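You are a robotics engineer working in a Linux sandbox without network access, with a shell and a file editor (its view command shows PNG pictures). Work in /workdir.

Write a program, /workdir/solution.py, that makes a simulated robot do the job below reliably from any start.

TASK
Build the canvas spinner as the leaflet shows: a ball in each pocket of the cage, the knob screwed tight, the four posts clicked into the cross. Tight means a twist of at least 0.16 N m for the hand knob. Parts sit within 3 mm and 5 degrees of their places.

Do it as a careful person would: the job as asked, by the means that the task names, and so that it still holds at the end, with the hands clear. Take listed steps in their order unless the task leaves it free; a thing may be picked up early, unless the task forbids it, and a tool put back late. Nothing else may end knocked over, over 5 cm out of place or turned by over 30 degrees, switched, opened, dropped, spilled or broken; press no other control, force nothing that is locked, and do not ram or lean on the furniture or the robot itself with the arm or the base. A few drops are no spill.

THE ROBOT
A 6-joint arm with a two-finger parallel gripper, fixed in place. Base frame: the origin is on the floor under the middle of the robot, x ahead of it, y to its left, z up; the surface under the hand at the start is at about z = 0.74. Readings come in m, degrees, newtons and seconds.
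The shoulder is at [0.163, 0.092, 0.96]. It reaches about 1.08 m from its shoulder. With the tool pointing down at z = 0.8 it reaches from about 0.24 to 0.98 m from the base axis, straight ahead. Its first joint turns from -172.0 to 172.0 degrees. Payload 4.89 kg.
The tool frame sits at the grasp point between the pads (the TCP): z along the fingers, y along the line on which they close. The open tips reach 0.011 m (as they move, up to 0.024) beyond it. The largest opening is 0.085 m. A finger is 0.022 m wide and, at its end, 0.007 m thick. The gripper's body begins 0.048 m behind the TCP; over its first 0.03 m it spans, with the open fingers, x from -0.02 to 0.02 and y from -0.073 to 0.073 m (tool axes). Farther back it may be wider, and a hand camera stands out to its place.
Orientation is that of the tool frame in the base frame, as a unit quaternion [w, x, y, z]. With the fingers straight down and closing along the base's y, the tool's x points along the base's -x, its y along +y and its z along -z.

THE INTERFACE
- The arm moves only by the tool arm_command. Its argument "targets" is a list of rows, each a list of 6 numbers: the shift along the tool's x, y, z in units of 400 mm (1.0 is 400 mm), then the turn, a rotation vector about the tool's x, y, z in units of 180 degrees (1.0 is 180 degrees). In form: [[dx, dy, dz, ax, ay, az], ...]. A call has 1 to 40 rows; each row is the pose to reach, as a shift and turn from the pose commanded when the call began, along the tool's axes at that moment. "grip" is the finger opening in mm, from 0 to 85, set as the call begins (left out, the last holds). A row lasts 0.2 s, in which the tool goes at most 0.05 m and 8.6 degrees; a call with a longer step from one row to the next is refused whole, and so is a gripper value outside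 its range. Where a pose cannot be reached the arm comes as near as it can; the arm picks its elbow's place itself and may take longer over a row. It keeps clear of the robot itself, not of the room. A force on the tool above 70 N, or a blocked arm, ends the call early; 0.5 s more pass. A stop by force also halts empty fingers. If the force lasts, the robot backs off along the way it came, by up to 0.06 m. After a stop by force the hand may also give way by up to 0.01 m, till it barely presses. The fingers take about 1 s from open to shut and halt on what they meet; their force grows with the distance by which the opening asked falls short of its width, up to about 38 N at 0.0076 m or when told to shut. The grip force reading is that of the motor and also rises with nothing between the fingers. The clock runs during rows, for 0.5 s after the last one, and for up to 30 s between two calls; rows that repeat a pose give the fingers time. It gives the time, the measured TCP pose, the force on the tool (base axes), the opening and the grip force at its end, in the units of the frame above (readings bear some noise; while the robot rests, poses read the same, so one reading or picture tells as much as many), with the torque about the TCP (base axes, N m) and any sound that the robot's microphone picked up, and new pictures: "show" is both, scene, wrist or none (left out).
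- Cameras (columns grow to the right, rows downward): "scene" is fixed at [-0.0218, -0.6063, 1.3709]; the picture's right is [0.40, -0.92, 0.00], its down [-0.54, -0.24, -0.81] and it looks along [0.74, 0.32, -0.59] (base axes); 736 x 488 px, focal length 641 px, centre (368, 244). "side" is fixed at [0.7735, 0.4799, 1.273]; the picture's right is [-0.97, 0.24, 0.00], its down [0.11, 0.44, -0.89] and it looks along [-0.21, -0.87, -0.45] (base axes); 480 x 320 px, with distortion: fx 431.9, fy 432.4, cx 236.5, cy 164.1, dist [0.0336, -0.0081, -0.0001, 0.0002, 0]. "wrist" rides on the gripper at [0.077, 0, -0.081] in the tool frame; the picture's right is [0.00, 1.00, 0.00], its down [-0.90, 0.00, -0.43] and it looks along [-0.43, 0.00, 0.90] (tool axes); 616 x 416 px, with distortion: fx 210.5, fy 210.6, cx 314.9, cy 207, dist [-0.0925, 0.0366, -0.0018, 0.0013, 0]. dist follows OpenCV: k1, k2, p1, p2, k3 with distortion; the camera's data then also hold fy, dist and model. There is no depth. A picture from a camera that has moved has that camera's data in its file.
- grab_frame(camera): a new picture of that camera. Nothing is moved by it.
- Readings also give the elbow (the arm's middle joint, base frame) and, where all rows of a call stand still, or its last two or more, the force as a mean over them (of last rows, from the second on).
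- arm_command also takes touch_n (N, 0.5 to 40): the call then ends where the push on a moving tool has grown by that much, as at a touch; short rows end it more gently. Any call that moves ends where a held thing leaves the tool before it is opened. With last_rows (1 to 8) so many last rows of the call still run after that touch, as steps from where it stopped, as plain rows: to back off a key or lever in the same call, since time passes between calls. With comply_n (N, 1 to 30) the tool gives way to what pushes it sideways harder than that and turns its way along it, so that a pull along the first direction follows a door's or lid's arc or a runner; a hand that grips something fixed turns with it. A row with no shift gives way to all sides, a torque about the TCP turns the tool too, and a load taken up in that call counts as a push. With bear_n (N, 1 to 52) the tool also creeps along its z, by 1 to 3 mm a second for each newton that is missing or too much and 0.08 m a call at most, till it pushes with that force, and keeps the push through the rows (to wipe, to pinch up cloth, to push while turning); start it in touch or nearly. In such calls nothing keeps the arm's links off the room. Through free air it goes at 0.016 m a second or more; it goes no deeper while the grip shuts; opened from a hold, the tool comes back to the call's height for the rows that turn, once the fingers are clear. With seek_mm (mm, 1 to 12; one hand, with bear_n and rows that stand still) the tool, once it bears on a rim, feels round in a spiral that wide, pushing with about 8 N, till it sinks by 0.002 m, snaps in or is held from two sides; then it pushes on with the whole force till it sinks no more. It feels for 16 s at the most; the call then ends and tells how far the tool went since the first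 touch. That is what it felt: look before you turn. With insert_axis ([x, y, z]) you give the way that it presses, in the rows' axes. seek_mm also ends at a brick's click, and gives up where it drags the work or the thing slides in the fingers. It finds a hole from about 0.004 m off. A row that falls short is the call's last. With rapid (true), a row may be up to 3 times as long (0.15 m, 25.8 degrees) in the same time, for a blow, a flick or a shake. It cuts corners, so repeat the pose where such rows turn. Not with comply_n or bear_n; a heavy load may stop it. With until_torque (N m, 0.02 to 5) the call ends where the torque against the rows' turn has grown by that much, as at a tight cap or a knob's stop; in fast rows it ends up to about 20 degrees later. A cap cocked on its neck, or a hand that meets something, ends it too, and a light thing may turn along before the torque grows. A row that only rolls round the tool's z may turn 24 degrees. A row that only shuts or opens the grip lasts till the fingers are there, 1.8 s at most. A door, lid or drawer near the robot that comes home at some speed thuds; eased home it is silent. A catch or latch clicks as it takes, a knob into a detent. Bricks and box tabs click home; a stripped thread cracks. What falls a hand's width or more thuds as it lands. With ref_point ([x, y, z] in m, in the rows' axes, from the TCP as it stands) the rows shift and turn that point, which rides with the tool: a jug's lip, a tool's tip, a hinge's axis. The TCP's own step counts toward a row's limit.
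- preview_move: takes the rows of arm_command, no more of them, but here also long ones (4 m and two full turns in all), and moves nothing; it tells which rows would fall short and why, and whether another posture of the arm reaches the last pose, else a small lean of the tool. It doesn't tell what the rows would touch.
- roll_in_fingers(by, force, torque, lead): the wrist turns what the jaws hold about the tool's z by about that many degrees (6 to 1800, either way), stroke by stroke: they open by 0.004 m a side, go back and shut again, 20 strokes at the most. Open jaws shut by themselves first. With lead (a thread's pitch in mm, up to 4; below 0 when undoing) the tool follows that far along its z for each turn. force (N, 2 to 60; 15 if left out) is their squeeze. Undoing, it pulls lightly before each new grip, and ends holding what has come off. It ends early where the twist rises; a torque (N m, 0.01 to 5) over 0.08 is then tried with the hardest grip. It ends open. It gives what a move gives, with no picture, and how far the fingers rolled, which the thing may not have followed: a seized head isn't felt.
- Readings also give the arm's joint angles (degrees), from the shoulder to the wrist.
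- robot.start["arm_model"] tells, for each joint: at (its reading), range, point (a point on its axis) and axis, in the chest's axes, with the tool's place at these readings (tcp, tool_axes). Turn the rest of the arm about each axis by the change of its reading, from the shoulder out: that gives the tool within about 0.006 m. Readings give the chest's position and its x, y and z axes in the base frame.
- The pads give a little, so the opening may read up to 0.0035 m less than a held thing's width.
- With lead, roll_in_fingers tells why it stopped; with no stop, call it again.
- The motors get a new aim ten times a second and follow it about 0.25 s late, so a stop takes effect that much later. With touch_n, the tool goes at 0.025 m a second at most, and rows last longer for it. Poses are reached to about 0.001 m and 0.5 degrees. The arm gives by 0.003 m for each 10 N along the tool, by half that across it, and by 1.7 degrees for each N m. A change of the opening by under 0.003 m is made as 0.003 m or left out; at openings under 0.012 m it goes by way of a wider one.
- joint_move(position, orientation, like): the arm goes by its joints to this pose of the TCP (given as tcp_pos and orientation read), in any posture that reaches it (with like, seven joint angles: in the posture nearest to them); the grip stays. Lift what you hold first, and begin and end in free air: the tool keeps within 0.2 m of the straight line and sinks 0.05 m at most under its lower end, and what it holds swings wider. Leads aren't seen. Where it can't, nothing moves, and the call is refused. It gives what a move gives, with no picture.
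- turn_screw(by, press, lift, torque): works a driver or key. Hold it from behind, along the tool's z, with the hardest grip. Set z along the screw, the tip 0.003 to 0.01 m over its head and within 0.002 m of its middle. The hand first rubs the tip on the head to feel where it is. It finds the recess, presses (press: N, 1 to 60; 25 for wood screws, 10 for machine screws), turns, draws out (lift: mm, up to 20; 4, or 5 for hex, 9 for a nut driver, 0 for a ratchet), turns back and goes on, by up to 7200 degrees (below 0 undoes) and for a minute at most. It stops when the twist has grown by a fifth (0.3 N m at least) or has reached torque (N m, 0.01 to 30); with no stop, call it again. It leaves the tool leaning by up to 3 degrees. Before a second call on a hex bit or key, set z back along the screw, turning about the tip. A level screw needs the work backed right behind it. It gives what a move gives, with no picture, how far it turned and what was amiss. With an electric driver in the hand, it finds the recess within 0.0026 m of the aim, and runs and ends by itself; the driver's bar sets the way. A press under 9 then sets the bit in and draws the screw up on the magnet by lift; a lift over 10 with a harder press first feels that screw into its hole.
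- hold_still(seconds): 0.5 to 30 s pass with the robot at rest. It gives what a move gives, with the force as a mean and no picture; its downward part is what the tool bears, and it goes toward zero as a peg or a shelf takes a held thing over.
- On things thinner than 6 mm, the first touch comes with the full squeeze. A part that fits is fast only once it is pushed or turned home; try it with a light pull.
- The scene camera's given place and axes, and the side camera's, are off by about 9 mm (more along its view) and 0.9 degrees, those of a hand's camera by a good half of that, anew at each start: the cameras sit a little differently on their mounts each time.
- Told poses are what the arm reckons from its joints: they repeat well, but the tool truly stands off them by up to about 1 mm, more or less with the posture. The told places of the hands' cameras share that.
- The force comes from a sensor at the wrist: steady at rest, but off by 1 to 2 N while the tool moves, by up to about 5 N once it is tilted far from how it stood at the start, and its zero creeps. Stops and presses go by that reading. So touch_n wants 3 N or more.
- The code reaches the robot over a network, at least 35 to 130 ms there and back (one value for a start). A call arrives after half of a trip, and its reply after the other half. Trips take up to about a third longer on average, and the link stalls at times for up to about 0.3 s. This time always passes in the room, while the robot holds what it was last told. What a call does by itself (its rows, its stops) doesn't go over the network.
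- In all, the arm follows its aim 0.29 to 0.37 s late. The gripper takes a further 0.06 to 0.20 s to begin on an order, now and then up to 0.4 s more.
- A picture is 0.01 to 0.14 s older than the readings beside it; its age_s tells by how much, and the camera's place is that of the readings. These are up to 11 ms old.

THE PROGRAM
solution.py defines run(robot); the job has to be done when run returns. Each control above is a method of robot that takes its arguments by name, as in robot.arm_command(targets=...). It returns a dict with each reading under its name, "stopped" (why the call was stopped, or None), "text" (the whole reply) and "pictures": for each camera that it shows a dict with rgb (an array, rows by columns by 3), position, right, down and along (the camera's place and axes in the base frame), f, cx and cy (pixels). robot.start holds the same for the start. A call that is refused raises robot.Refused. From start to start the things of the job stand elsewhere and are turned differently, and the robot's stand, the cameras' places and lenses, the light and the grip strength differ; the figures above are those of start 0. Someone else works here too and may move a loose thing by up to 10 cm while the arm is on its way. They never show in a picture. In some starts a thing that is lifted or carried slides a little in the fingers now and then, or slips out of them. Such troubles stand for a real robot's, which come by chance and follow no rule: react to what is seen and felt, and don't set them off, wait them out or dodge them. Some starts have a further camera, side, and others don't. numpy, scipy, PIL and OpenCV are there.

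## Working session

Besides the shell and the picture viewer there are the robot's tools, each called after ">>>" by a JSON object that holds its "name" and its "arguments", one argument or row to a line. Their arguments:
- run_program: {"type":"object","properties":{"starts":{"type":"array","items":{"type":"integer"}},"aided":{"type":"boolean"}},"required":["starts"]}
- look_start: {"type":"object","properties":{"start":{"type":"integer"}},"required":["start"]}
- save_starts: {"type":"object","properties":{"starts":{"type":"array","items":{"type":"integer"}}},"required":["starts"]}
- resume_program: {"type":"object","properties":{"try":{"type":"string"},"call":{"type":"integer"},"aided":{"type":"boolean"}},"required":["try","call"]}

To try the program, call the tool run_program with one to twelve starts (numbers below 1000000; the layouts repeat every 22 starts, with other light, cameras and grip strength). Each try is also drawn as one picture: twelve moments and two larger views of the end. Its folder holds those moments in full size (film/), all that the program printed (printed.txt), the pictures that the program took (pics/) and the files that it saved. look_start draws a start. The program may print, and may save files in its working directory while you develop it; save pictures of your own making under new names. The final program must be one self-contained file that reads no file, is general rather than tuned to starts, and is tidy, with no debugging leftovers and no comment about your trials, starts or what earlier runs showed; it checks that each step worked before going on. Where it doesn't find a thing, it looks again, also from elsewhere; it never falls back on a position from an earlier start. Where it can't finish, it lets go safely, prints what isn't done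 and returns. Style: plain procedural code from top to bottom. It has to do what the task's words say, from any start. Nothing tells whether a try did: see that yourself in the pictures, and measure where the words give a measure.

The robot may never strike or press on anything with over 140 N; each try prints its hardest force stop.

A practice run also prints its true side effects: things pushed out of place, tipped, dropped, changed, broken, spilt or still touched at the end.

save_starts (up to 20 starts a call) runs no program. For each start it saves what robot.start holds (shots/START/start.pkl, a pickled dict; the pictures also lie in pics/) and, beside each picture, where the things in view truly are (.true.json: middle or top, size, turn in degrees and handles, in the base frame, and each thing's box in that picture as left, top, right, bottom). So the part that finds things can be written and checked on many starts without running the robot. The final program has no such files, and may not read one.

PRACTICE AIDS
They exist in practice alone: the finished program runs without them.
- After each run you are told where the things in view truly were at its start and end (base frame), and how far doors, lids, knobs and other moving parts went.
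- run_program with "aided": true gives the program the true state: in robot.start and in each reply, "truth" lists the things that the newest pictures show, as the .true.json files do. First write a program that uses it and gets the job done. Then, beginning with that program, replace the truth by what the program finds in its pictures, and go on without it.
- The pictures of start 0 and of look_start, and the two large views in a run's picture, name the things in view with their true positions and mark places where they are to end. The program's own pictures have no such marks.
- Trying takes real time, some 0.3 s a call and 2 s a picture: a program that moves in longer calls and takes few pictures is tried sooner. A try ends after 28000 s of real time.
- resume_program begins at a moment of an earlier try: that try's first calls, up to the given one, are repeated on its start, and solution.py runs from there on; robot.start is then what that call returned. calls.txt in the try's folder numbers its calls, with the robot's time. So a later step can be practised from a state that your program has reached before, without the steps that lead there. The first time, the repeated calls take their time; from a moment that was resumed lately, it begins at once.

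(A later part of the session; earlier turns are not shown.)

```bash
cd /workdir && cat src/60_plan.py src/70_track.py
```

```text
# ---------------------------------------------------------------- planning

CRUISE = 0.1
PAD = 11 * MM
POST_LEAN = -32
# How the fingers may stand to a part: leaning (degrees), and shifted along their width (mm).
LEANS = (0, -10, 10, -20, 20, -32, 32, -45, 45, -58, 58, -75, 75, -90, 90)
SHIFTS = (0, -4, 4, -7.5, 7.5, -12, 12, -16, 16)
# The room kept round things, and what it costs to have no more than that.
MARGINS = ((8 * MM, 0.0), (4 * MM, 1.5), (2 * MM, 4.0), (0.0, 8.0))
# A part's width between the fingers, and over its middle: the height of the tips, the least height of their corners.
GRIPS = {'cage': (25.9, 7.5, 7.5), 'cross': (31.9, 15.5, 15.5), 'ball': (18.7, -5, -8),
         'knob': (28.3, -4, -5.5), 'post': (18, -6, -7.5)}
SPHERE = 0.065 * np.array([np.cos(rise) * heading(azimuth) + np.sin(rise) * UP
                           for rise in np.radians([-90, -65, -40, -20, 0])
                           for azimuth in np.radians(range(0, 360, 20))])


def box_points(low, high, spacing):
    """Points on the faces of a box that is given in mm."""
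    axes = [np.linspace(a, b, int((b - a) / spacing) + 2) for a, b in zip(low, high)]
    points = np.stack(np.meshgrid(*axes), -1).reshape(-1, 3)
    return points[((points == low) | (points == high)).any(1)] * MM


@functools.lru_cache(None)
def hand_points(width, opening):
    """Points on the hand, in the tool's frame, with the fingers anywhere between two openings."""
    inner, outer, tip = width / 2 / MM, opening / 2 / MM, finger_reach(width) / MM
    links = max(66, outer + 34)
    finger = np.vstack([box_points((-11, inner, tip - 38), (11, outer + 8, tip), 4),
                        box_points((-15, inner, tip - 62), (15, outer + 31, tip - 34), 7)])
    return np.vstack([finger, finger * [1, -1, 1],
                      box_points((-23, -links, -87), (23, links, tip - 55), 10),
                      box_points((-43, -48, -160), (43, 48, -73), 14),
                      box_points((40, -19, -118), (104, 19, -73), 10),
                      box_points((-61, -21, -118), (-34, 21, -73), 10)])


def body_points(arm, p, R, hand):
    """Points on the hand, the wrist and the forearm."""
    wrist, knuckle, fore_end, elbow = posture(arm, p, R)['joints']
    centres = [p - 0.2 * R[:, 2], wrist, *np.linspace(knuckle, fore_end, 3), *np.linspace(fore_end, elbow, 7)[1:4]]
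    return np.vstack([hand @ R.T + p] + [centre + SPHERE for centre in centres])


def clear_of(bot, heights, points):
    return (points[:, 2] - TABLE > heights[cells(bot['chart'], points)] + MM).all()


def obstacles(bot, parts):
    """The heights of the furniture and the parts, widened by each of the margins."""
    heights = relief(bot['chart'], parts)
    return [cv2.dilate(heights, disc(margin)) for margin, _ in MARGINS]


def others(bot, part):
    return [other for other in bot['parts'] if other is not part]


def crowding(bot, maps, p, R, hand):
    """The cost of a pose, for the little room that the hand has, the strain on the arm, and setbacks in that pose."""
    arm = bot['arm']
    if not (R[2, 2] < -0.5 and reachable(arm, p, R) and reachable(arm, p + CRUISE * UP, R)):
        return np.inf
    points = body_points(arm, p, R, hand)
    cost = next((cost for heights, (_, cost) in zip(maps, MARGINS) if clear_of(bot, heights, points)), np.inf)
    cost += 2.5 * sum(flat_gap(p, q) < 0.015 and np.trace(R.T @ S) > 2.8 for q, S in bot['mishaps'])
    joints = posture(arm, p, R)
    return (cost + ramp(joints['spare'], 0.05, 0.012) + 2 * ramp(joints['span'], 0.4, 0.26)
            + ramp(abs(joints['roll']), 120 * DEG, 165 * DEG) + ramp(abs(joints['bend'] / DEG - 90), 40, 62)
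            + 0.25 * np.linalg.norm(turn_vector(R @ bot['R'].T)))


def cheapest(options, extra):
    """The option for which its own cost and the extra cost are least together, with that sum as its cost."""
    best = {'cost': np.inf}
    for option in sorted(options, key=lambda option: option['cost']):
        if option['cost'] >= best['cost']:
            break
        total = option['cost'] + extra(option)
        if total < best['cost']:
            best = dict(option, cost=total)
    return best


def upside_down(part):
    return part['kind'] == 'knob' and part['R'][2, 2] < -0.4


def grasps(part, only_direct=False):
    """The ways to take a part from above. With a direct one it can be built in as it is held."""
    kind, axis = part['kind'], part['R'][:, 2]
    if kind == 'post':
        left = unit(np.cross(UP, axis))
        frame, azimuths = np.column_stack([axis, left, np.cross(axis, left)]), range(0, 360, 90)
    else:
        upper = -axis if upside_down(part) else axis
        frame, azimuths = turn(swing(UP, upper)) @ turn(azimuth_of(upper) * UP), range(0, 360, 15)
    for azimuth, lean in itertools.product(azimuths, LEANS):
        R = frame @ upright(azimuth * DEG) @ turn([0, lean * DEG, 0])
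        if abs(R[2, 1]) > 0.2:
            continue
        width, tips, corner = np.array(GRIPS[kind]) * MM
        centre, touched, cost = middle_of(part), np.zeros((1, 3)), abs(lean) / 10
        if kind == 'post' and azimuth % 180:
            width, centre, cost = 44.5 * MM, part['p'] + axis * POST_TOP / 2, cost + 1.5
        elif kind == 'post':
            touched, cost = np.outer([-7 * MM, 0, 7 * MM], axis), cost * ((azimuth, lean) != (0, POST_LEAN))
        elif kind == 'cross':
            cost += abs(wrap(azimuth_of(R[:, 0]) - azimuth_of(part['R'][:, 0]) - np.pi / 4, np.pi / 2))
        rise = max(tips, corner + PAD * abs(np.sin(lean * DEG)))
        for shift in SHIFTS if kind in SMALL else (0,):
            direct = {'post': (azimuth, lean, shift) == (0, POST_LEAN, 0),
                      'knob': lean == shift == 0 and not upside_down(part)}.get(kind, True)
            to_tips = frame @ (shift * MM * heading(azimuth * DEG) + rise * UP)
            across, _, depth = ((to_tips - touched) @ R).T
            on_pads = kind not in SMALL or ((np.abs(across) < PAD - 1.5 * MM) & (depth > 1.5 * MM)).any()
            if on_pads and (direct or not only_direct):
                for gap, extra in (14 * MM, 0), (7 * MM, 1):
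                    yield {'p': centre + to_tips - finger_reach(width) * R[:, 2], 'R': R, 'centre': centre,
                           'width': width, 'opening': width + gap, 'cost': cost + abs(shift) / 3 + extra}


def grasp_cost(bot, maps, grasp):
    return crowding(bot, maps, grasp['p'], grasp['R'], hand_points(grasp['width'], grasp['opening']))


def easiest_grasp(bot, maps, part, only_direct=False):
    """The cost of the easiest way to take a part."""
    return cheapest(grasps(part, only_direct), lambda grasp: grasp_cost(bot, maps, grasp))['cost']


def best_goal(bot, maps, hold, width, goals):
    """The goal to which a held part is brought most easily."""
    def cost(goal):
        p, R = tool_for(hold, goal)
        return crowding(bot, maps, p + 4 * MM * UP, R, hand_points(width, width + 9 * MM))
    return cheapest(goals, cost)


def best_grasp(bot, maps, part, goals, only_direct):
    """The best way to take a part so that it can be brought to one of the goals."""
    def cost(grasp):
        own = grasp_cost(bot, maps, grasp)
        if own == np.inf:
            return own
        return own + best_goal(bot, maps, hold_of(part, grasp['p'], grasp['R']), grasp['width'], goals)['cost']
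    return cheapest(grasps(part, only_direct), cost)


def turned_goals(place, yaws):
    return [dict(place, R=turn(yaw * UP), cost=0.0) for yaw in yaws]


def resting_poses(part, place, yaw):
    """Poses in which to let go of a part on the table, each with the pose in which it then 'lies'.

    The knob may be let go aslant, and drops flat. If it is upside down, it is first stood on its rim.
    """
    kind = part['kind']
    flat = lying_post(place, yaw) if kind == 'post' else make_part(kind, place, turn(yaw * UP))
    poses = [] if upside_down(part) else [dict(flat, lies=flat, cost=0.0)]
    for side in (-1, 1) if kind == 'knob' else ():
        tilted = make_part(kind, at_height(place, TABLE + KNOB_RADIUS) + 8 * MM * side * heading(yaw),
                           flat['R'] @ turn([0, side * (90 if upside_down(part) else 40) * DEG, 0]))
        poses.append(dict(tilted, lies=tilted if upside_down(part) else flat, cost=3.0))
    return poses


def resting_goals(bot, maps, part):
    """Free places on the table to set a part down, each with the cost of taking it from there to build it in."""
    kind, chart = part['kind'], bot['chart']
    size = {'cage': 0.055, 'cross': 0.1}.get(kind, 0.015)
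    room = depth_in(chart['table'] & (maps[-1] == 0)) - size
    places = grid(at_height(chart['centre'], TABLE + RESTING.get(kind, 0)), MAP_HALF, MAP_CELL)
    price = np.where(room > 8 * MM, 3 * ramp(room, 0.05, 0.008) + 2 * flat_gap(places, part['p']), np.inf)
    price += 3 * ramp(flat_gap(places, bot['arm']['shoulder']), 0.7, 0.9)
    goals = []
    for _ in range(5):
        best = np.unravel_index(price.argmin(), price.shape)
        for yaw in np.arange(0, 360, 30) * DEG:
            for pose in resting_poses(part, places[best], yaw):
                again = easiest_grasp(bot, maps, pose['lies'], True) if kind == 'post' else 0
                goals.append(dict(pose, cost=pose['cost'] + price[best] + min(again, 20)))
        price[flat_gap(places, places[best]) < 0.04] = np.inf
    return goals


def seats(bot, kind):
    """The places of a kind of part in the spinner."""
    if kind == 'ball':
        points = points_of(the(bot, 'cage'), circle(POCKET_CIRCLE, 5) + BALL_RADIUS * UP)
    elif kind == 'post':
        points = points_of(the(bot, 'cross'), circle(HOLE_CIRCLE, 4) + (ARM_TOP - PEG) * UP)
    else:
        points = [at_height(the(bot, 'foot')['p'], TABLE + SEAT_HEIGHTS[kind])]
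    return [make_part(kind, p) for p in points]


def nearest_seat(bot, kind, p):
    return min((seat['p'] for seat in seats(bot, kind)), key=lambda seat: flat_gap(seat, p))


def free_seats(bot, kind):
    taken = at_home(bot, kind)
    return [seat for seat in seats(bot, kind) if all(flat_gap(seat['p'], part['p']) > 0.015 for part in taken)]


def post_goals(bot, seat):
    """A post's poses in a hole. The camera sees more of the cross where the wrist is on the outer side."""
    outward = azimuth_of(seat['p'] - the(bot, 'foot')['p'])
    return [dict(seat, R=turn((outward + aside) * UP), cost=0.3 * aside ** 2)
            for aside in np.arange(-180, 180, 15) * DEG]


def post_cost(bot, parts, seat):
    """How hard it is to set a post into a hole with the given parts about."""
    post = lying_post(np.zeros(3), 0.0)
    grasp = next(grasps(post, True))
    hold = hold_of(post, grasp['p'], grasp['R'])
    return min(best_goal(bot, obstacles(bot, parts), hold, grasp['width'], post_goals(bot, seat))['cost'], 20)


def cross_yaw(bot):
    """The turn of the cross on the foot that leaves most room for the steps after it."""
    def cost(cross):
        parts = [part for part in bot['parts'] if part['kind'] != 'cross'] + [cross]
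        posts = [make_part('post', p) for p in points_of(cross, circle(HOLE_CIRCLE, 4) + (ARM_TOP - PEG) * UP)]
        total = sum(post_cost(bot, parts + posts[:k] + posts[k + 1:], posts[k]) for k in range(4))
        for part in parts:
            if part['kind'] in ('post', 'knob') and flat_gap(part['p'], cross['p']) < 0.17:
                maps = obstacles(bot, [other for other in parts if other is not part])
                total += 3 * min(easiest_grasp(bot, maps, part), 20)
        return total
    return azimuth_of(min(turned_goals(seats(bot, 'cross')[0], np.arange(0, 90, 15) * DEG), key=cost)['R'][:, 0])


def building_goals(bot, kind):
    """The poses in which the next part of a kind may be built in."""
    free = free_seats(bot, kind)
    if kind == 'ball':
        outward = [azimuth_of(seat['p'] - the(bot, 'cage')['p']) for seat in free]
        return [goal for seat, yaw in zip(free, outward) for goal in turned_goals(seat, [yaw, yaw + np.pi])]
    if kind == 'cross':
        return turned_goals(free[0], cross_yaw(bot) + np.arange(4) * np.pi / 2)
    if kind == 'post':
        parts = others(bot, bot['held'])
        seat = max(free, key=lambda seat: post_cost(bot, parts + [other for other in free if other is not seat], seat))
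        return post_goals(bot, seat)
    return turned_goals(free[0], np.arange(0, 360, 15) * DEG)


def plan_pick(bot, part, goals):
    """The best way to take a part: for building it in, or for setting it down where it is easier to take."""
    kind = part['kind']
    maps = obstacles(bot, others(bot, part))
    direct = dict(best_grasp(bot, maps, part, goals, True), part=part, goals=goals, aside=False)
    if kind not in ('knob', 'post'):
        return direct
    later = obstacles(bot, others(bot, part) + free_seats(bot, kind))
    hard = easiest_grasp(bot, later, part, True)
    if hard < 3.5:
        return direct
    rests = resting_goals(bot, later, part)
    aside = dict(best_grasp(bot, maps, part, rests, False), part=part, goals=rests, aside=True)
    return aside if aside['cost'] + 1 < hard else direct


def plan_draw(bot, part):
    """The best way to draw a hemmed-in part out under the shut finger tips; a round one rolls half as far."""
    kind = part['kind']
    maps = obstacles(bot, others(bot, part))
    under = maps[-1][cells(bot['chart'], points_of(part, surface(kind)))]
    over = at_height(middle_of(part), points_of(part, surface(kind))[:, 2].max() + finger_reach(0.0))
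    azimuths = azimuth_of(part['R'][:, 2]) + np.arange(90, 450, 180 if kind == 'post' else 45) * DEG
    options = []
    for azimuth, length in itertools.product(azimuths, (6 * MM, 12 * MM, 18 * MM)):
        way = length * heading(azimuth)
        moved = dict(part, p=part['p'] + way)
        ahead = maps[-1][cells(bot['chart'], points_of(moved, surface(kind)))]
        if ahead.mean() <= under.mean() + 0.3 * MM and bot['chart']['table'][cells(bot['chart'], over + 3 * way)]:
            start, end = (over, over + way) if kind == 'knob' else (over - way / 2, over + 1.5 * way)
            cost = min(easiest_grasp(bot, maps, moved), 30) + 1000 * ahead.mean()
            options += [{'start': start, 'end': end, 'R': upright(azimuth + flip), 'way': way, 'cost': cost}
                        for flip in (0, np.pi)]
    return cheapest(options, lambda option: max(crowding(bot, maps, option[place], option['R'], hand_points(0, 0))
                                                for place in ('start', 'end')))


# ---------------------------------------------------------------- getting about

def load_points(bot):
    """Points on the hand and on what it holds, in the tool's frame."""
    opening = round(bot['reply']['opening'] + 4 * MM, 2)
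    points = hand_points(opening, opening)
    if bot['held']:
        points = np.vstack([points, surface(bot['held']['kind'])[::15] @ bot['hold'][1].T + bot['hold'][0]])
    return points


def go_to(bot, p, R, **options):
    """Travels to a pose, high enough to pass over all that is known to stand in the way."""
    load = load_points(bot)
    poses = route(bot['arm'], (bot['p'], bot['R']), (p, R), TABLE + CRUISE)
    if bot['chart']:
        heights = cv2.dilate(relief(bot['chart'], others(bot, bot['held'])), disc(14 * MM))
        heights = np.maximum(heights + 8 * MM, CRUISE - 8 * MM)
        for height in np.arange(CRUISE, 0.42, 0.01):
            poses = route(bot['arm'], (bot['p'], bot['R']), (p, R), TABLE + height)
            if all(clear_of(bot, heights, body_points(bot['arm'], *pose, load)) for pose in poses[20:80:2]):
                break
    if not follow(bot, poses, 0.025 if bot['held'] else 0.04, **options):
        raise Setback('the arm was stopped on its way: ' + bot['reply']['stopped'])


def go_over(bot, p, R, **options):
    """Travels to the cruising height over a pose."""
    go_to(bot, at_height(p, TABLE + CRUISE - (load_points(bot) @ R[2]).min()), R, **options)


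def rise(bot, height=CRUISE + 0.03):
    """Goes straight up, unless the hand is that high already."""
    if bot['p'][2] < TABLE + height:
        line(bot, at_height(bot['p'], TABLE + height), step=0.015)


def within_reach(bot, p, radius):
    out = (p - bot['arm']['shoulder']) * [1, 1, 0]
    return bot['arm']['shoulder'] * [1, 1, 0] + unit(out) * np.clip(np.linalg.norm(out), 0.42, radius)


def look_round(bot, centre, height, offset, shifts=(0.0,)):
    """Views down on a place from four sides; offset moves the hand toward its camera, shifts move it sideways."""
    rolls = np.array([-135, -45, 45, 135]) * DEG
    views = []
    for roll in rolls if posture(bot['arm'], bot['p'], bot['R'])['roll'] < 0 else rolls[::-1]:
        R = rolled(bot['arm'], centre, roll)
        for shift in shifts:
            p = at_height(centre, TABLE + height) + offset * R[:, 0] + shift * R[:, 1]
            while posture(bot['arm'], p, R)['spare'] < 12 * MM:
                p -= 0.01 * unit(p * [1, 1, 0])
            while bot['chart'] and not clear_of(bot, cv2.dilate(bot['chart']['fixed'], disc(0.02)) + 0.01,
                                                body_points(bot['arm'], p, R, load_points(bot))):
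                p += 0.01 * unit(UP - p * [1, 1, 0])
            go_to(bot, p, R)
            views.append(look(bot))
    return views


# ---------------------------------------------------------------- knowing where things are

YAWS = {'foot': [0], 'board': [0], 'cage': [0, 18, 36, 54], 'cross': [0, 11, 22, 34, 45, 56, 68, 79]}
SETTLED = np.array([1.5 * MM, 1.5 * MM, 0.7 * MM, FIXED, FIXED, 3 * DEG])


def yawed(part):
    return [dict(part, R=turn(yaw * DEG * UP) @ part['R']) for yaw in YAWS[part['kind']]]


def find_big(kind, views, centre, half=0.5):
    """A big part that lies on the table or, if it is one that is carried, has come to lie higher; or None."""
    for height in (0, 0.01, 0.025, 0.045, 0.065) if kind in GRIPS else (0,):
        for spot in spots(kind, views, at_height(centre, TABLE + height), half, 2):
            part = best_fit(yawed(spot) if kind == 'cage' else [spot], views, 2 * LOOSE if height else LYING)
            if part['match'] > (0.6 if kind in GRIPS else 0.55) and part['count'] > 50:
                return part
    return None


def first_look(bot, middle):
    """Looks over the table round a place. Where the big parts are there, learns the camera's mount and the map."""
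    high = look_round(bot, middle, 0.42, 0.0, (-0.035, 0.035))
    rough = [spots(kind, high, at_height(middle, TABLE), 0.5, 1)[0] for kind in ('cage', 'cross', 'board')]
    rough = [(part, high) for part in rough if part['score'] > 0.55]
    if len(rough) < 2:
        return None
    bot['mount'] = fit_mount(rough, bot['mount'], (10, 8, 6, 4, 3, 2))[0]
    foot = find_big('foot', high, middle)
    if not foot:
        return None
    ring = look_round(bot, foot['p'], 0.24, 0.08)
    big = {kind: find_big(kind, ring, foot['p']) for kind in ('foot', 'cage', 'cross', 'board')}
    if not (big['foot'] and big['cage'] and big['cross']):
        return None
    big['foot']['home'] = True
    bot['parts'] = [part for part in big.values() if part]
    bot['chart'] = make_chart(list(zip(high[::2], high[1::2])), high + ring, foot['p'], bot['parts'])
    near = look_round(bot, big['cross']['p'], CRUISE + 0.015, 0.0)
    sightings = [(big['cage'], high + ring), (big['cross'], high + ring),
                 (find_big('cross', near, big['cross']['p'], 0.2), near)]
    bot['mount'] = fit_mount([s for s in sightings if s[0]], bot['mount'], (4, 3, 2, 2))[0]
    return ring


def survey(bot, start):
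    """Finds the parts: first where the scene camera shows them, then all round the robot."""
    scene = make_view(start['pictures']['scene'], start)
    seen = [spots(kind, [scene], TABLE * UP, 1.15, 1)[0]['p'] for kind in ('foot', 'cage', 'cross', 'board')]
    ahead = azimuth_of(bot['p'])
    for middle in [np.median(seen, 0), *seen, *heading(ahead + np.radians([0, 45, 90, -45, -90]))]:
        ring = first_look(bot, within_reach(bot, middle, 0.66))
        if ring:
            return take_stock(bot, ring, 'cage')
    raise Setback('the foot, the cage and the cross were not all found')


def shift_spinner(bot, p):
    """Takes over a new place of the foot, for it and all that is built on it."""
    shift = p - the(bot, 'foot')['p']
    for part in bot['parts']:
        if part['home']:
            part['p'] = part['p'] + shift


def turn_carrier(bot, seen):
    """Takes over a new pose of the cage or the cross, for it and the balls or posts that it carries."""
    old, kind = the(bot, seen['kind']), {'cage': 'ball', 'cross': 'post'}[seen['kind']]
    angle = wrap(azimuth_of(seen['R'][:, 0]) - azimuth_of(old['R'][:, 0]), 2 * np.pi / NEEDED[kind])
    for part in at_home(bot, kind):
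        part['p'] = at_height(seen['p'] + turn(angle * UP) @ (part['p'] - old['p']), part['p'][2])
    old.update(p=at_height(seen['p'], old['p'][2]), R=turn(angle * UP) @ old['R'])


def follow_spinner(bot, views):
    """Fits the foot, and what is uppermost on it, anew. Tells whether they are still about where they were."""
    matches = []
    foot = fit(the(bot, 'foot'), views, LYING, (5, 3, 2, 2))
    if foot['count'] >= (40 if at_home(bot, 'cross') else 15):
        matches.append(foot['match'])
        if foot['match'] > 0.55:
            shift_spinner(bot, foot['p'])
    for top in at_home(bot, 'cross') or at_home(bot, 'cage'):
        seen = fit(top, views, SETTLED, (5, 3, 2, 2))
        if seen['match'] < 0.65 and seen['count'] >= 30:
            seen = max(seen, best_fit(yawed(top), views, SETTLED), key=lambda part: part['match'])
        if seen['count'] >= (10 if top['kind'] == 'cross' else 30):
            matches.append(seen['match'])
            if seen['match'] > 0.55:
                turn_carrier(bot, seen)
    return min(matches, default=0) > 0.55


def spinner_gone(bot, view):
    """Whether a view from close by shows that the spinner has left its place."""
    mark = (at_home(bot, 'cross') or at_home(bot, 'foot'))[0]
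    seen = fit(mark, [view], SETTLED, (6, 5, 5))
    return seen['count'] >= 20 and (seen['match'] < 0.55 or flat_gap(seen['p'], mark['p']) > 4 * MM)


def sitting(seat, views):
    """The part that the views show at a seat of the spinner, or None."""
    kind = seat['kind']
    if kind == 'ball':
        ball = fit_ball(seat, views)
        return seat if ball['match'] > 0.62 and flat_gap(ball['p'], seat['p']) < 4 * MM else None
    if kind in SMALL:
        points = seat['p'] + {'post': circle(5 * MM, 12) + 0.03 * UP, 'knob': circle(10 * MM, 12)}[kind]
        return seat if np.mean([likeness_at(view, kind, points).mean() for view in views]) > 0.7 else None
    part = best_fit(yawed(seat), views, SETTLED)
    return part if part['match'] > 0.6 and flat_gap(part['p'], seat['p']) < 3 * MM else None


def check_seats(bot, views, kind):
    """Brings the list of built-in parts of a kind in line with the views."""
    for seat in seats(bot, kind):
        around = middle_of(seat) + circle(0.01, 6)
        usable = [view for view in views if kind not in SMALL or in_sight(view, around).all()]
        if usable:
            known = [part for part in at_home(bot, kind) if flat_gap(part['p'], seat['p']) < 0.015]
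            seen = sitting(seat, usable)
            if seen:
                seen = [dict(seen, home=True, fast=any(part.get('fast') for part in known))]
            bot['parts'] = [part for part in bot['parts'] if all(part is not k for k in known)] + (seen or [])


def take_stock(bot, views, kind):
    """Finds the spinner and the loose parts anew; kind is what is being built in."""
    centre = np.mean([view['tool'][0] for view in views], 0)
    foot = find_big('foot', views, centre)
    if foot:
        shift_spinner(bot, foot['p'])
        follow_spinner(bot, views)
    if bot['held']:
        return
    if foot:
        check_seats(bot, views, kind)
    parts = [part for part in bot['parts']
             if part['home'] or part['kind'] == 'board' or flat_gap(part['p'], centre) > 0.4]
    for big in 'board', 'cage', 'cross':
        part = None if at_home(bot, big) else find_big(big, views, centre)
        if part:
            parts = [other for other in parts if other['kind'] != big] + [part]
    for part in find_small(views, bot['chart'], [part for part in parts if part['kind'] not in SMALL]):
        wanted = len(at_home(bot, part['kind'])) < NEEDED[part['kind']]
        taken = [middle_of(other) for other in parts if other['kind'] in SMALL] + [the(bot, 'foot')['p']]
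        if wanted and flat_gap(taken, middle_of(part)).min() > 0.016:
            part['sure'] *= 0.6 ** (flat_gap(bot['false'], middle_of(part)) < 8 * MM).sum()
            parts.append(part)
    bot['parts'] = parts
```

```bash
cd /workdir && cat src/30_see.py; sed -n 173,200p src/20_arm.py; cat faults.py dbg.py build.sh mk.sh mkf.sh rep.py
```

```text
# ---------------------------------------------------------------- pictures

COLOURS = {'yellow': (0.5, 0.5, -1.0), 'teal': (-1.0, 0.5, 0.5), 'red': (0.5, -1.0, 0.5),
           'wood': (1.0, 0.0, -1.0), 'blue': (-1.0, 0.0, 1.0), 'dark': (-0.6, -0.4, 0.0)}
EDGE_COLOUR = {'cage': 'yellow', 'cross': 'teal', 'post': 'red', 'board': 'wood',
               'foot': 'dark', 'knob': 'dark'}


def table_colour(rgb):
    """The commonest colour among the greyish ones."""
    logs = np.log(cv2.blur(rgb, (5, 5))[::3, ::3].reshape(-1, 3) + 1)
    logs = logs[(logs.min(1) > np.log(50)) & (logs.max(1) < np.log(250)) & (np.ptp(logs, axis=1) < 0.5)]
    if len(logs) < 100:
        return np.full(3, 160.0)
    tints = logs[:, [0, 2]] - logs[:, [1]]
    counts, reds, blues = np.histogram2d(*tints.T, bins=np.arange(-0.5, 0.51, 0.02))
    i, j = np.unravel_index(cv2.GaussianBlur(counts, (0, 0), 1).argmax(), counts.shape)
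    near = np.linalg.norm(tints - [reds[i] + 0.01, blues[j] + 0.01], axis=1) < 0.06
    return np.exp(np.median(logs[near], axis=0))


def make_view(picture, reply):
    """A picture with its camera's data, scaled so that the grey table is 1 in each colour."""
    rgb = picture['rgb'].astype(np.float32)
    u, _, vt = np.linalg.svd(np.array([picture['right'], picture['down'], picture['along']], float))
    return {'rgb': rgb / table_colour(rgb).astype(np.float32),
            'told': (np.array(picture['position'], float), u @ vt),
            'eye': np.array(picture['position'], float), 'axes': u @ vt,
            'f': np.array([picture['f'], picture.get('fy', picture['f'])]),
            'centre': np.array([picture['cx'], picture['cy']]) - 0.5,
            'dist': np.array(picture.get('dist', np.zeros(5)), float),
            'tool': tool_pose(reply), 'opening': reply['opening'], 'in the way': []}


def correct_view(view, mount):
    """Applies the camera mount's error: a shift and a turn in the camera's axes."""
    eye, axes = view['told']
    view['eye'], view['axes'] = eye + mount[:3] @ axes, turn(mount[3:]) @ axes
    return view


def look(bot):
    """A new picture of the hand's camera, taken at rest."""
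    reply = command(bot, [(bot['p'], bot['R'])], show='wrist')
    view = make_view(reply['pictures']['wrist'], reply)
    view['in the way'] = [dict(part) for part in bot['parts'] if part['home'] or part is bot['held']]
    return correct_view(view, bot['mount'])


def project(view, points):
    q = (points - view['eye']) @ view['axes'].T
    depth = np.maximum(q[..., 2], 1e-3)
    x, y = q[..., 0] / depth, q[..., 1] / depth
    k1, k2, p1, p2, k3 = view['dist']
    r2 = np.minimum(x * x + y * y, 9.0)
    gain = 1 + r2 * (k1 + r2 * (k2 + r2 * k3))
    bent = np.stack([x * gain + 2 * p1 * x * y + p2 * (r2 + 2 * x * x),
                     y * gain + p1 * (r2 + 2 * y * y) + 2 * p2 * x * y], -1)
    return bent * view['f'] + view['centre']


def rays(view, pixels):
    matrix = np.array([[view['f'][0], 0, view['centre'][0]], [0, view['f'][1], view['centre'][1]], [0, 0, 1]])
    flat = cv2.undistortPointsIter(np.asarray(pixels, np.float64).reshape(-1, 1, 2), matrix, view['dist'],
                                   None, None, (cv2.TERM_CRITERIA_COUNT, 30, 0))[:, 0]
    return unit(np.c_[flat, np.ones(len(flat))]) @ view['axes']


def sample(image, pixels):
    pixels = np.clip(pixels, -1e4, 1e4).astype(np.float32)
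    return cv2.remap(image, pixels[..., 0], pixels[..., 1], cv2.INTER_CUBIC, borderMode=cv2.BORDER_REPLICATE)


def colour(rgb, name):
    return rgb @ np.array(COLOURS[name], np.float32)


def in_sight(view, points):
    """Which points lie in the picture and not behind the hand."""
    pixels = project(view, points)
    height, width = view['rgb'].shape[:2]
    seen = (np.abs(pixels - [width / 2, height / 2]) < [width / 2 - 5, height / 2 - 5]).all(-1)
    p, R = view['tool']
    eye, way = (view['eye'] - p) @ R, (points - view['eye']) @ R
    if np.linalg.norm(eye) > 0.2:
        return seen
    half, tip = view['opening'] / 2, finger_reach(view['opening'])
    blocks = [((-0.022, -0.08, -0.1), (0.022, 0.08, -0.044))]
    for inner, outer, wide, end in ((half - 0.001, half + 0.012, 0.0125, tip + 0.001),
                                    (min(half, 0.012) - 0.002, half + 0.045, 0.021, -0.03),
                                    (half - 0.002, half + 0.04, 0.021, tip - 0.033)):
        blocks += [((-wide, inner, -0.1), (wide, outer, end)), ((-wide, -outer, -0.1), (wide, -inner, end))]
    way = np.where(np.abs(way) < 1e-9, 1e-9, way)
    for low, high in blocks:
        a, b = (low - eye) / way, (high - eye) / way
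        enter, leave = np.minimum(a, b).max(-1), np.maximum(a, b).min(-1)
        seen &= ~((enter < leave) & (leave > 0) & (enter < 1))
    return seen


def solid_radius(profile, z):
    return np.interp(z, profile[:, 1] + 1e-9 * np.arange(len(profile)), profile[:, 0], -1.0, -1.0)


def hidden(view, points, kind=None):
    """Which points lie behind a built-in or held part that is not of the given kind."""
    behind = np.zeros(len(points), bool)
    for part in view['in the way']:
        if part['kind'] != kind:
            probes = points[:, None] + unit(view['eye'] - points)[:, None] * np.arange(2, 160, 2.5)[:, None] * MM
            local = (probes - part['p']) @ part['R']
            inside = flat_gap(local, 0) < solid_radius(SOLIDS[part['kind']], local[..., 2]) + 1.5 * MM
            if part['kind'] == 'cross':
                across = np.sort(np.abs(local[..., :2]))
                inside |= (across < (13.5 * MM, 0.1015)).all(-1) & (np.abs(2 * local[..., 2] - ARM_TOP) < ARM_TOP)
            behind |= inside.any(1)
    return behind


# ---------------------------------------------------------------- outlines

def rim_edges(radius, count, centre, outward=1):
    normals = circle(1.0, count)
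    return normals * radius + centre, normals * outward


def straight_edges(a, b, count):
    return np.linspace(a, b, count), np.tile(unit(np.cross(np.subtract(b, a), UP)), (count, 1))


def top_edges(kind):
    """Points on the edges of a flat part's top, each with the normal of the wall under it."""
    if kind == 'cage':
        edges = [rim_edges(55 * MM, 72, CAGE_PLATE * UP)]
        edges += [rim_edges(9.5 * MM, 24, c + CAGE_PLATE * UP, -1) for c in circle(POCKET_CIRCLE, 5)]
    elif kind == 'cross':
        arm = [straight_edges(*(np.array([(ax, ay, 0), (bx, by, 0)]) * MM + ARM_TOP * UP), count)
               for ax, ay, bx, by, count in ((28, -12, 97, -12, 18), (100, -9, 100, 9, 8), (97, 12, 28, 12, 18))]
        arm.append(rim_edges(4.1 * MM, 12, (HOLE_CIRCLE, 0, ARM_TOP), -1))
        edges = [(points @ R.T, walls @ R.T) for R in (turn(k * np.pi / 2 * UP) for k in range(4))
                 for points, walls in arm]
    else:
        corners = np.array([(0.5, -0.5, 1), (0.5, 0.5, 1), (-0.5, 0.5, 1), (-0.5, -0.5, 1)]) * BOARD
        edges = [straight_edges(a, b, int(np.linalg.norm(b - a) / (4 * MM)))
                 for a, b in zip(corners, np.roll(corners, -1, 0))]
    return [np.vstack(column) for column in zip(*edges)]


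def round_outline(profile, eye, spacing):
    """The outline of a turned part seen from the eye: points, tangents and outward normals."""
    slopes = unit(np.diff(profile, axis=0)[:, ::-1] * [1, -1])
    points, tangents, normals = [], [], []
    for k, (radius, z) in enumerate(profile[1:-1]):
        out = circle(1.0, int(2 * np.pi * radius / spacing) + 4)
        rim = out * radius + z * UP
        below, above = (out * slopes[j, 0] + UP * slopes[j, 1] for j in (k, k + 1))
        keep = (((eye - rim) * below).sum(1) > 0) != (((eye - rim) * above).sum(1) > 0)
        points.append(rim[keep])
        tangents.append(np.cross(UP, out[keep]))
        normals.append((below + above)[keep])
    for (r0, z0), (r1, z1), (across, along) in zip(profile, profile[1:], slopes):
        cosine = (r0 * across - along * (eye[2] - z0)) / (np.hypot(*eye[:2]) * across + 1e-12)
        count = int(np.hypot(r1 - r0, z1 - z0) / spacing)
        if abs(cosine) < 1 and count > 1:
            for out in heading(azimuth_of(eye) + np.arccos(cosine) * np.array([1, -1])):
                a, b = out * r0 + z0 * UP, out * r1 + z1 * UP
                points.append(np.linspace(a, b, count + 2)[1:-1])
                tangents.append(np.tile(unit(b - a), (count, 1)))
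                normals.append(np.tile(out * across + UP * along, (count, 1)))
    points, tangents, normals = np.vstack(points), np.vstack(tangents), np.vstack(normals)
    probes = points[:, None] + unit(eye - points)[:, None] * np.linspace(-0.04, 0.04, 41)[:, None]
    free = (flat_gap(probes, 0) > solid_radius(profile, probes[..., 2]) - 0.5 * MM).all(1)
    return points[free], tangents[free], normals[free]


def outline(part, view):
    """A part's edges that the view can show: points, and in the picture their places and outward normals."""
    kind = part['kind']
    eye = (view['eye'] - part['p']) @ part['R']
    if kind in PROFILES:
        points, tangents, normals = round_outline(PROFILES[kind], eye, (4 if kind == 'foot' else 1.5) * MM)
        if kind == 'foot':
            rim, inward = rim_edges(PLATFORM_RADIUS, 72, PLATFORM_TOP * UP, -1)
            points, normals = np.vstack([points, rim]), np.vstack([normals, inward])
            tangents = np.vstack([tangents, np.cross(UP, inward)])
    else:
        points, normals = top_edges(kind)
        sharp = (unit(eye - points) * normals).sum(1) < 0.05
        points, normals = points[sharp], normals[sharp]
        tangents = np.cross(UP, normals)
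    points = points_of(part, points)
    pixels = project(view, points)
    along = unit(project(view, points + 1e-4 * tangents @ part['R'].T) - pixels)
    across = along[:, ::-1] * [1, -1]
    across *= np.sign(((project(view, points + 1e-4 * normals @ part['R'].T) - pixels) * across).sum(1))[:, None]
    seen = in_sight(view, points) & ~hidden(view, points, kind)
    return points[seen], pixels[seen], across[seen]


def edge_offsets(image, pixels, across, reach):
    """How far out from each place the image falls most steeply, and by how much it falls there."""
    steps = np.arange(-reach - 1.5, reach + 1.6, 0.5)
    profile = sample(image, pixels[:, None] + across[:, None] * steps[:, None])
    fall = profile[:, :-4] - profile[:, 4:]
    best = (fall * (1 - 0.3 * (steps[2:-2] / reach) ** 2))[:, 1:-1].argmax(1) + 1
    a, b, c = (fall[np.arange(len(best)), best + k] for k in (-1, 0, 1))
    peak = np.clip(0.5 * (a - c) / np.minimum(a - 2 * b + c, -1e-6), -1, 1)
    return steps[best + 2] + 0.5 * peak, np.where((b >= a) & (b >= c), b, 0)


def edge_equations(part, view, reach):
    """Edge misses in pixels, their weights, and how they change with the part's and the camera's pose."""
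    points, pixels, across = outline(part, view)
    if len(points) < 6:
        return np.zeros(0), np.zeros(0), np.zeros((0, 6)), np.zeros((0, 6))
    image = colour(view['rgb'], EDGE_COLOUR[part['kind']])
    miss, fall = edge_offsets(image, pixels, across, reach)
    strong = np.clip(fall / max(0.06, 0.5 * np.percentile(fall, 70)), 0, 1) ** 2 * (fall > 0.03)
    slope = np.stack([((project(view, points + 1e-5 * e) - pixels) * across).sum(1) for e in np.eye(3)], 1) / 1e-5
    by_part = np.c_[slope, np.cross(points - part['p'], slope)]
    by_camera = np.c_[-slope @ view['axes'].T, np.cross(points - view['eye'], slope) @ view['axes'].T]
    return miss, strong, by_part, by_camera


def robust_step(miss, strong, slopes, reach, prior, moved):
    """The change that best explains the edge misses, and the share of them that it explains."""
    step = np.zeros(len(prior))
    for _ in range(6):
        weight = strong / (1 + ((miss - slopes @ step) / (0.25 * reach)) ** 2) / reach
        step = np.linalg.solve((slopes.T * weight) @ slopes + np.diag(prior),
                               (slopes.T * weight) @ miss - prior * moved)
    found = (np.abs(miss - slopes @ step) < 0.45 * reach) & (strong > 0.25)
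    return step, found.sum() / max(len(found), 1)


def fit(part, views, spread, reaches=(6, 4, 3, 2, 2), frame=np.eye(3)):
    """Moves a part's model onto its edges in the views.

    spread is how far its three shifts and three turns, along the frame's axes, may be off.
    The result holds 'match', the share of its outline that was found, and 'count', the points looked at.
    """
    fitted, moved = dict(part), np.zeros(6)
    for reach in reaches:
        miss, strong, slopes, _ = map(np.concatenate, zip(*(edge_equations(fitted, v, reach) for v in views)))
        step, match = robust_step(miss, strong, slopes @ np.kron(np.eye(2), frame), reach,
                                  1 / np.square(spread), moved)
        moved += step
        fitted.update(p=part['p'] + frame @ moved[:3], R=turn(frame @ moved[3:]) @ part['R'],
                      match=match, count=len(miss))
    return fitted


FIXED = 1e-6
LYING = np.array([20 * MM, 20 * MM, FIXED, FIXED, FIXED, 20 * DEG])


def fit_mount(sightings, mount, reaches):
    """Finds the error of the hand camera's mount from parts on the table, each given with its views.

    Gives the mount, the parts as fitted, and the share of their outlines that was found.
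    """
    parts = [dict(part) for part, _ in sightings]
    size = 6 + 4 * len(parts)
    prior = 1 / np.square(np.r_[[5 * MM] * 3, [0.6 * DEG] * 3, [20 * MM, 20 * MM, 0.15 * MM, 0.3] * len(parts)])
    for reach in reaches:
        rows = []
        for k, (_, views) in enumerate(sightings):
            for view in views:
                miss, strong, by_part, by_camera = edge_equations(parts[k], correct_view(view, mount), reach)
                slopes = np.zeros((len(miss), size))
                slopes[:, :6], slopes[:, 6 + 4 * k:10 + 4 * k] = by_camera, by_part[:, [0, 1, 2, 5]]
                rows.append((miss, strong, slopes))
        miss, strong, slopes = map(np.concatenate, zip(*rows))
        moved = np.r_[mount, np.ravel([(0, 0, part['p'][2] - TABLE, 0) for part in parts])]
        step, match = robust_step(miss, strong, slopes, reach, prior, moved)
        mount = mount + step[:6]
        for part, change in zip(parts, step[6:].reshape(-1, 4)):
            part['p'], part['R'] = part['p'] + change[:3], turn(change[3] * UP) @ part['R']
    for _, views in sightings:
        for view in views:
            correct_view(view, mount)
    return mount, parts, match
    return True

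# ======== fault injection
import os
START = int(os.getcwd().split('start')[-1].split('/')[0])
FAULTS = FAULT_TABLE.get(START, [])
PICKS = {}
def _count(r, bot, plan):
    if bot['held']: PICKS[bot['held']['kind']] = PICKS.get(bot['held']['kind'], 0) + 1
hook('pick_up', _count)
def armed(bot, where, kind=None):
    kind = kind or (bot['held'] and bot['held']['kind'])
    f = (kind, PICKS.get(kind), where)
    if f in FAULTS:
        FAULTS.remove(f); log('  ! FAULT', f, bot['p']); return True
def slip(bot):
    set_grip(bot, bot['reply']['opening'] + 8 * MM); line(bot, bot['p'], rest=3); set_grip(bot, 0)
    bot['reply']['stopped'] = 'injected slip'
_follow = follow
def follow(bot, poses, *a, **k):
    for where, n in ('lift', 10), ('carry', 45), ('near', 72):
        if armed(bot, where):
            _follow(bot, poses[:n], *a, **k); slip(bot); return False
    return _follow(bot, poses, *a, **k)
_lower = lower
def lower(bot, p, slack):
    if armed(bot, 'over'): slip(bot); check_hold(bot)
    return _lower(bot, p, slack)
_press = press
def press(bot, most):
    return False if armed(bot, 'noclick') else _press(bot, most)
_screw = screw_down
def screw_down(bot):
    if armed(bot, 'loose'):
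        bot['held'] = None; note_reply(bot, bot['robot'].roll_in_fingers(by=360, force=15, torque=0.27, lead=1.25)); return False
    return _screw(bot)


# ======== development hooks
import pickle, sys, time, traceback
np.set_printoptions(precision=4, suppress=True, linewidth=200)
LOGF = open('log.txt', 'w'); T0 = time.time(); NV = [0]; BOT = []
NAMES = {'ball': 'steel ball', 'post': 'canvas post', 'knob': 'hand knob', 'cage': 'ball cage', 'cross': 'spinner cross', 'foot': 'spinner foot', 'board': 'parts board'}
def log(*a):
    print('%4d %6.1f %4d' % (NCALL[0], BOT[0]['reply']['t'] if BOT and 'reply' in BOT[0] else 0, time.time() - T0), *a, file=LOGF, flush=True)
NCALL = [0]; TRUTH = [[]]
_note = note_reply
def note_reply(bot, reply, aim=None):
    if not BOT: BOT.append(bot)
    else: NCALL[0] += 1
    if reply.get('pictures') and 'truth' in reply: TRUTH[0] = reply['truth']
    r = _note(bot, reply, aim)
    if reply.get('heard') or (reply.get('stopped') and 'as was asked' not in reply['stopped']): log('  !', reply.get('heard'), (reply.get('stopped') or '')[:160], reply['tcp_pos'], reply['opening'], reply.get('fingers rolled', ''))
    return r
def err(part):
    c = points_of(part, [0, 0, {'post': .0225, 'cage': .0085, 'cross': .012, 'foot': .038, 'board': .0065}.get(part['kind'], 0)])
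    T = [t for t in TRUTH[0] if t['name'] == NAMES[part['kind']]]
    if not T: return ''
    t = min(T, key=lambda t: np.linalg.norm(t['centre'] - c))
    return 'e%s t%s' % (((c - t['centre']) * 1000).round(1), t['tilt'])
def desc(p): return '%s m%.2f/%d %s' % (p['kind'], p.get('match', 0), p.get('count', 0), err(p))
_look = look
def look(bot):
    v = _look(bot); NV[0] += 1; v['n'] = NV[0]
    pickle.dump((dict({k: x for k, x in v.items() if k != 'rgb'}, raw=cv2.imencode('.png', bot['reply']['pictures']['wrist']['rgb'])[1], truth=TRUTH[0], call=NCALL[0]), [dict(p) for p in bot['parts']]), open('v%03d.pkl' % NV[0], 'wb'))
    return v
def dump(bot, name):
    st = {k: v for k, v in bot.items() if k not in ('robot', 'reply', 'chart')}
    pickle.dump(st, open(name, 'wb'))
def hook(name, after=None, before=None):
    f = globals()[name]
    def g(*a, **k):
        if before: before(*a, **k)
        try: r = f(*a, **k)
        except Setback as e:
            if not getattr(e, 'logged', 0): log('SETBACK in', name, e, 'view', NV[0], BOT[0]['reply']['tcp_pos'], BOT[0]['reply']['opening']); e.logged = 1
            raise
        if after: after(r, *a, **k)
        return r
    globals()[name] = g
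LAST = {}
def _keepfit(r, part, *a, **k): LAST[part['kind']] = r
hook('fit', _keepfit); hook('fit_ball', _keepfit)
def _stock(r, bot, views, kind):
    log('stock v%d' % NV[0], ' '.join('%s%s%s' % (p['kind'][:2], 'H' if p['home'] else '', '%.2f' % p.get('sure', p.get('match', 0))) for p in bot['parts']), 'foot', the(bot, 'foot')['p'])
    pickle.dump(bot['chart'], open('chart.pkl', 'wb'))
hook('take_stock', _stock)
hook('first_look', lambda r, bot, m: log('first_look', m, bool(r), (bot['mount'] * 1000).round(1)))
hook('advance', before=lambda bot, kind: dump(bot, 's%03d.pkl' % NCALL[0]))
hook('draw_out', lambda r, bot, part: log('  ! drawn', desc(part), bot['reply']['wrist_force']))
hook('spinner_gone', lambda r, bot, v: (r or LAST[(at_home(bot, 'cross') or at_home(bot, 'foot'))[0]['kind']]['match'] < .7) and log('  ! seated', r, desc(LAST[(at_home(bot, 'cross') or at_home(bot, 'foot'))[0]['kind']])))
hook('pick_up', before=lambda bot, r: log('PLAN', r['part']['kind'], middle_of(r['part']), 'cost %.1f' % r['cost'], 'aside' * r['aside'], 'w%.0f tilt %.0f' % (r['width'] / MM, angle_between(r['R'][:, 2], -UP) / DEG)))
hook('look_at', lambda r, bot, part: log(' near v%d' % NV[0], desc(part)))
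hook('pick_up', lambda r, bot, plan: log(' picked v%d' % NV[0], desc(LAST[plan['part']['kind']]), 'op', bot['reply']['opening'], bot['reply']['grasp_force'], '' if bot['held'] else 'NOT'))
H0 = []
hook('look_at_held', lambda r, bot, v: log(' held v%d' % NV[0], desc(bot['held']), 'slid', ((bot['hold'][0] - H0[-1][0]) * 1000).round(1), (turn_vector(bot['hold'][1] @ H0[-1][1].T) / DEG).round(1)), lambda bot, v: H0.append(bot['hold']))
hook('follow_spinner', lambda r, bot, v: log(' spinner v%d' % NV[0], r, desc(LAST['foot']), *[desc(LAST[p['kind']]) for p in (at_home(bot, 'cross') or at_home(bot, 'cage'))]))
C0 = []
hook('lower', lambda r, bot, p, s: log(' lowered tries', (NCALL[0] - C0[-1]) // 2, 'off', ((bot['p'] - p) * 1000).round(1)), lambda *a: C0.append(NCALL[0]))
hook('press', lambda r, bot, m: log(' pressed', r, 'steps', NCALL[0] - C0[-1] - 2), lambda *a: C0.append(NCALL[0]))
hook('screw_down', lambda r, bot: log(' screwed', r, bot['reply']['tcp_pos']))
hook('check_seats', lambda r, bot, v, kind: log(' seats', kind, len(at_home(bot, kind)), *[err(p) for p in at_home(bot, kind)][-1:]))
hook('sitting', lambda r, seat, v: seat['kind'] == 'ball' and 0.25 < LAST['ball']['match'] < .8 and log('  pocket', bool(r), desc(LAST['ball'])))
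for _n in 'go_to set_down build_in make_fast inspect line_up check_hold pose_for recover fetch'.split(): hook(_n)
_run = run
def run(robot):
    try: _run(robot)
    finally: log('END cpu %.0f' % time.process_time(), 'views', NV[0])
#!/bin/bash
# usage: build.sh [main file]   -> core.py (library) and solution.py (library + main)
cd /workdir; cat src/[1-8]*.py > core.py; cat core.py ${1:-src/90_main.py} > solution.py
#!/bin/bash
cd /workdir; cat src/90_main.py dbg.py $1 > xx.py; ./build.sh xx.py; python -c "import ast;ast.parse(open('solution.py').read())"; python -m pyflakes solution.py 2>/dev/null | head
#!/bin/bash
# usage: mkf.sh '{start: [(kind, nth pick, where)]}'
cd /workdir; (echo "FAULT_TABLE = $1"; cat faults.py) > /tmp/f.py; ./mk.sh /tmp/f.py
import sys,glob,re
for d in sorted(glob.glob('/workdir/runs/%03d_*'%int(sys.argv[1]))):
    L=open(d+'/log.txt').read().split('\n'); P=open(d+'/printed.txt').read().strip().split('\n')
    tries=[re.search(r'tries (\d+)',l).group(1) for l in L if 'lowered' in l]; pr=[l.split()[4][0]+l.split()[-1] for l in L if ' pressed' in l]
    print('==',d[14:],P[-1][:60],'| tries',' '.join(tries),'| press',' '.join(pr),'| aside',sum('aside' in l for l in L),'|',[l for l in L if l][-1].strip())
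    n=0
    for l in L:
        m=re.search(r'slid \[(.*?)\] \[(.*?)\]',l); big=m and (max(abs(float(x)) for x in m.group(1).split())>2.8 or max(abs(float(x)) for x in m.group(2).split())>3)
        if 'SETBACK' in l or ('  !' in l and 'snap' not in l and 'torque asked' not in l) or big or 'NOT' in l or 'pocket' in l or ('first_look' in l and 'False' in l):
            n+=1
            if n<=int(sys.argv[2] if len(sys.argv)>2 else 5): print('  ',l[:190])
    if n>5: print('   (%d events)'%n)
```

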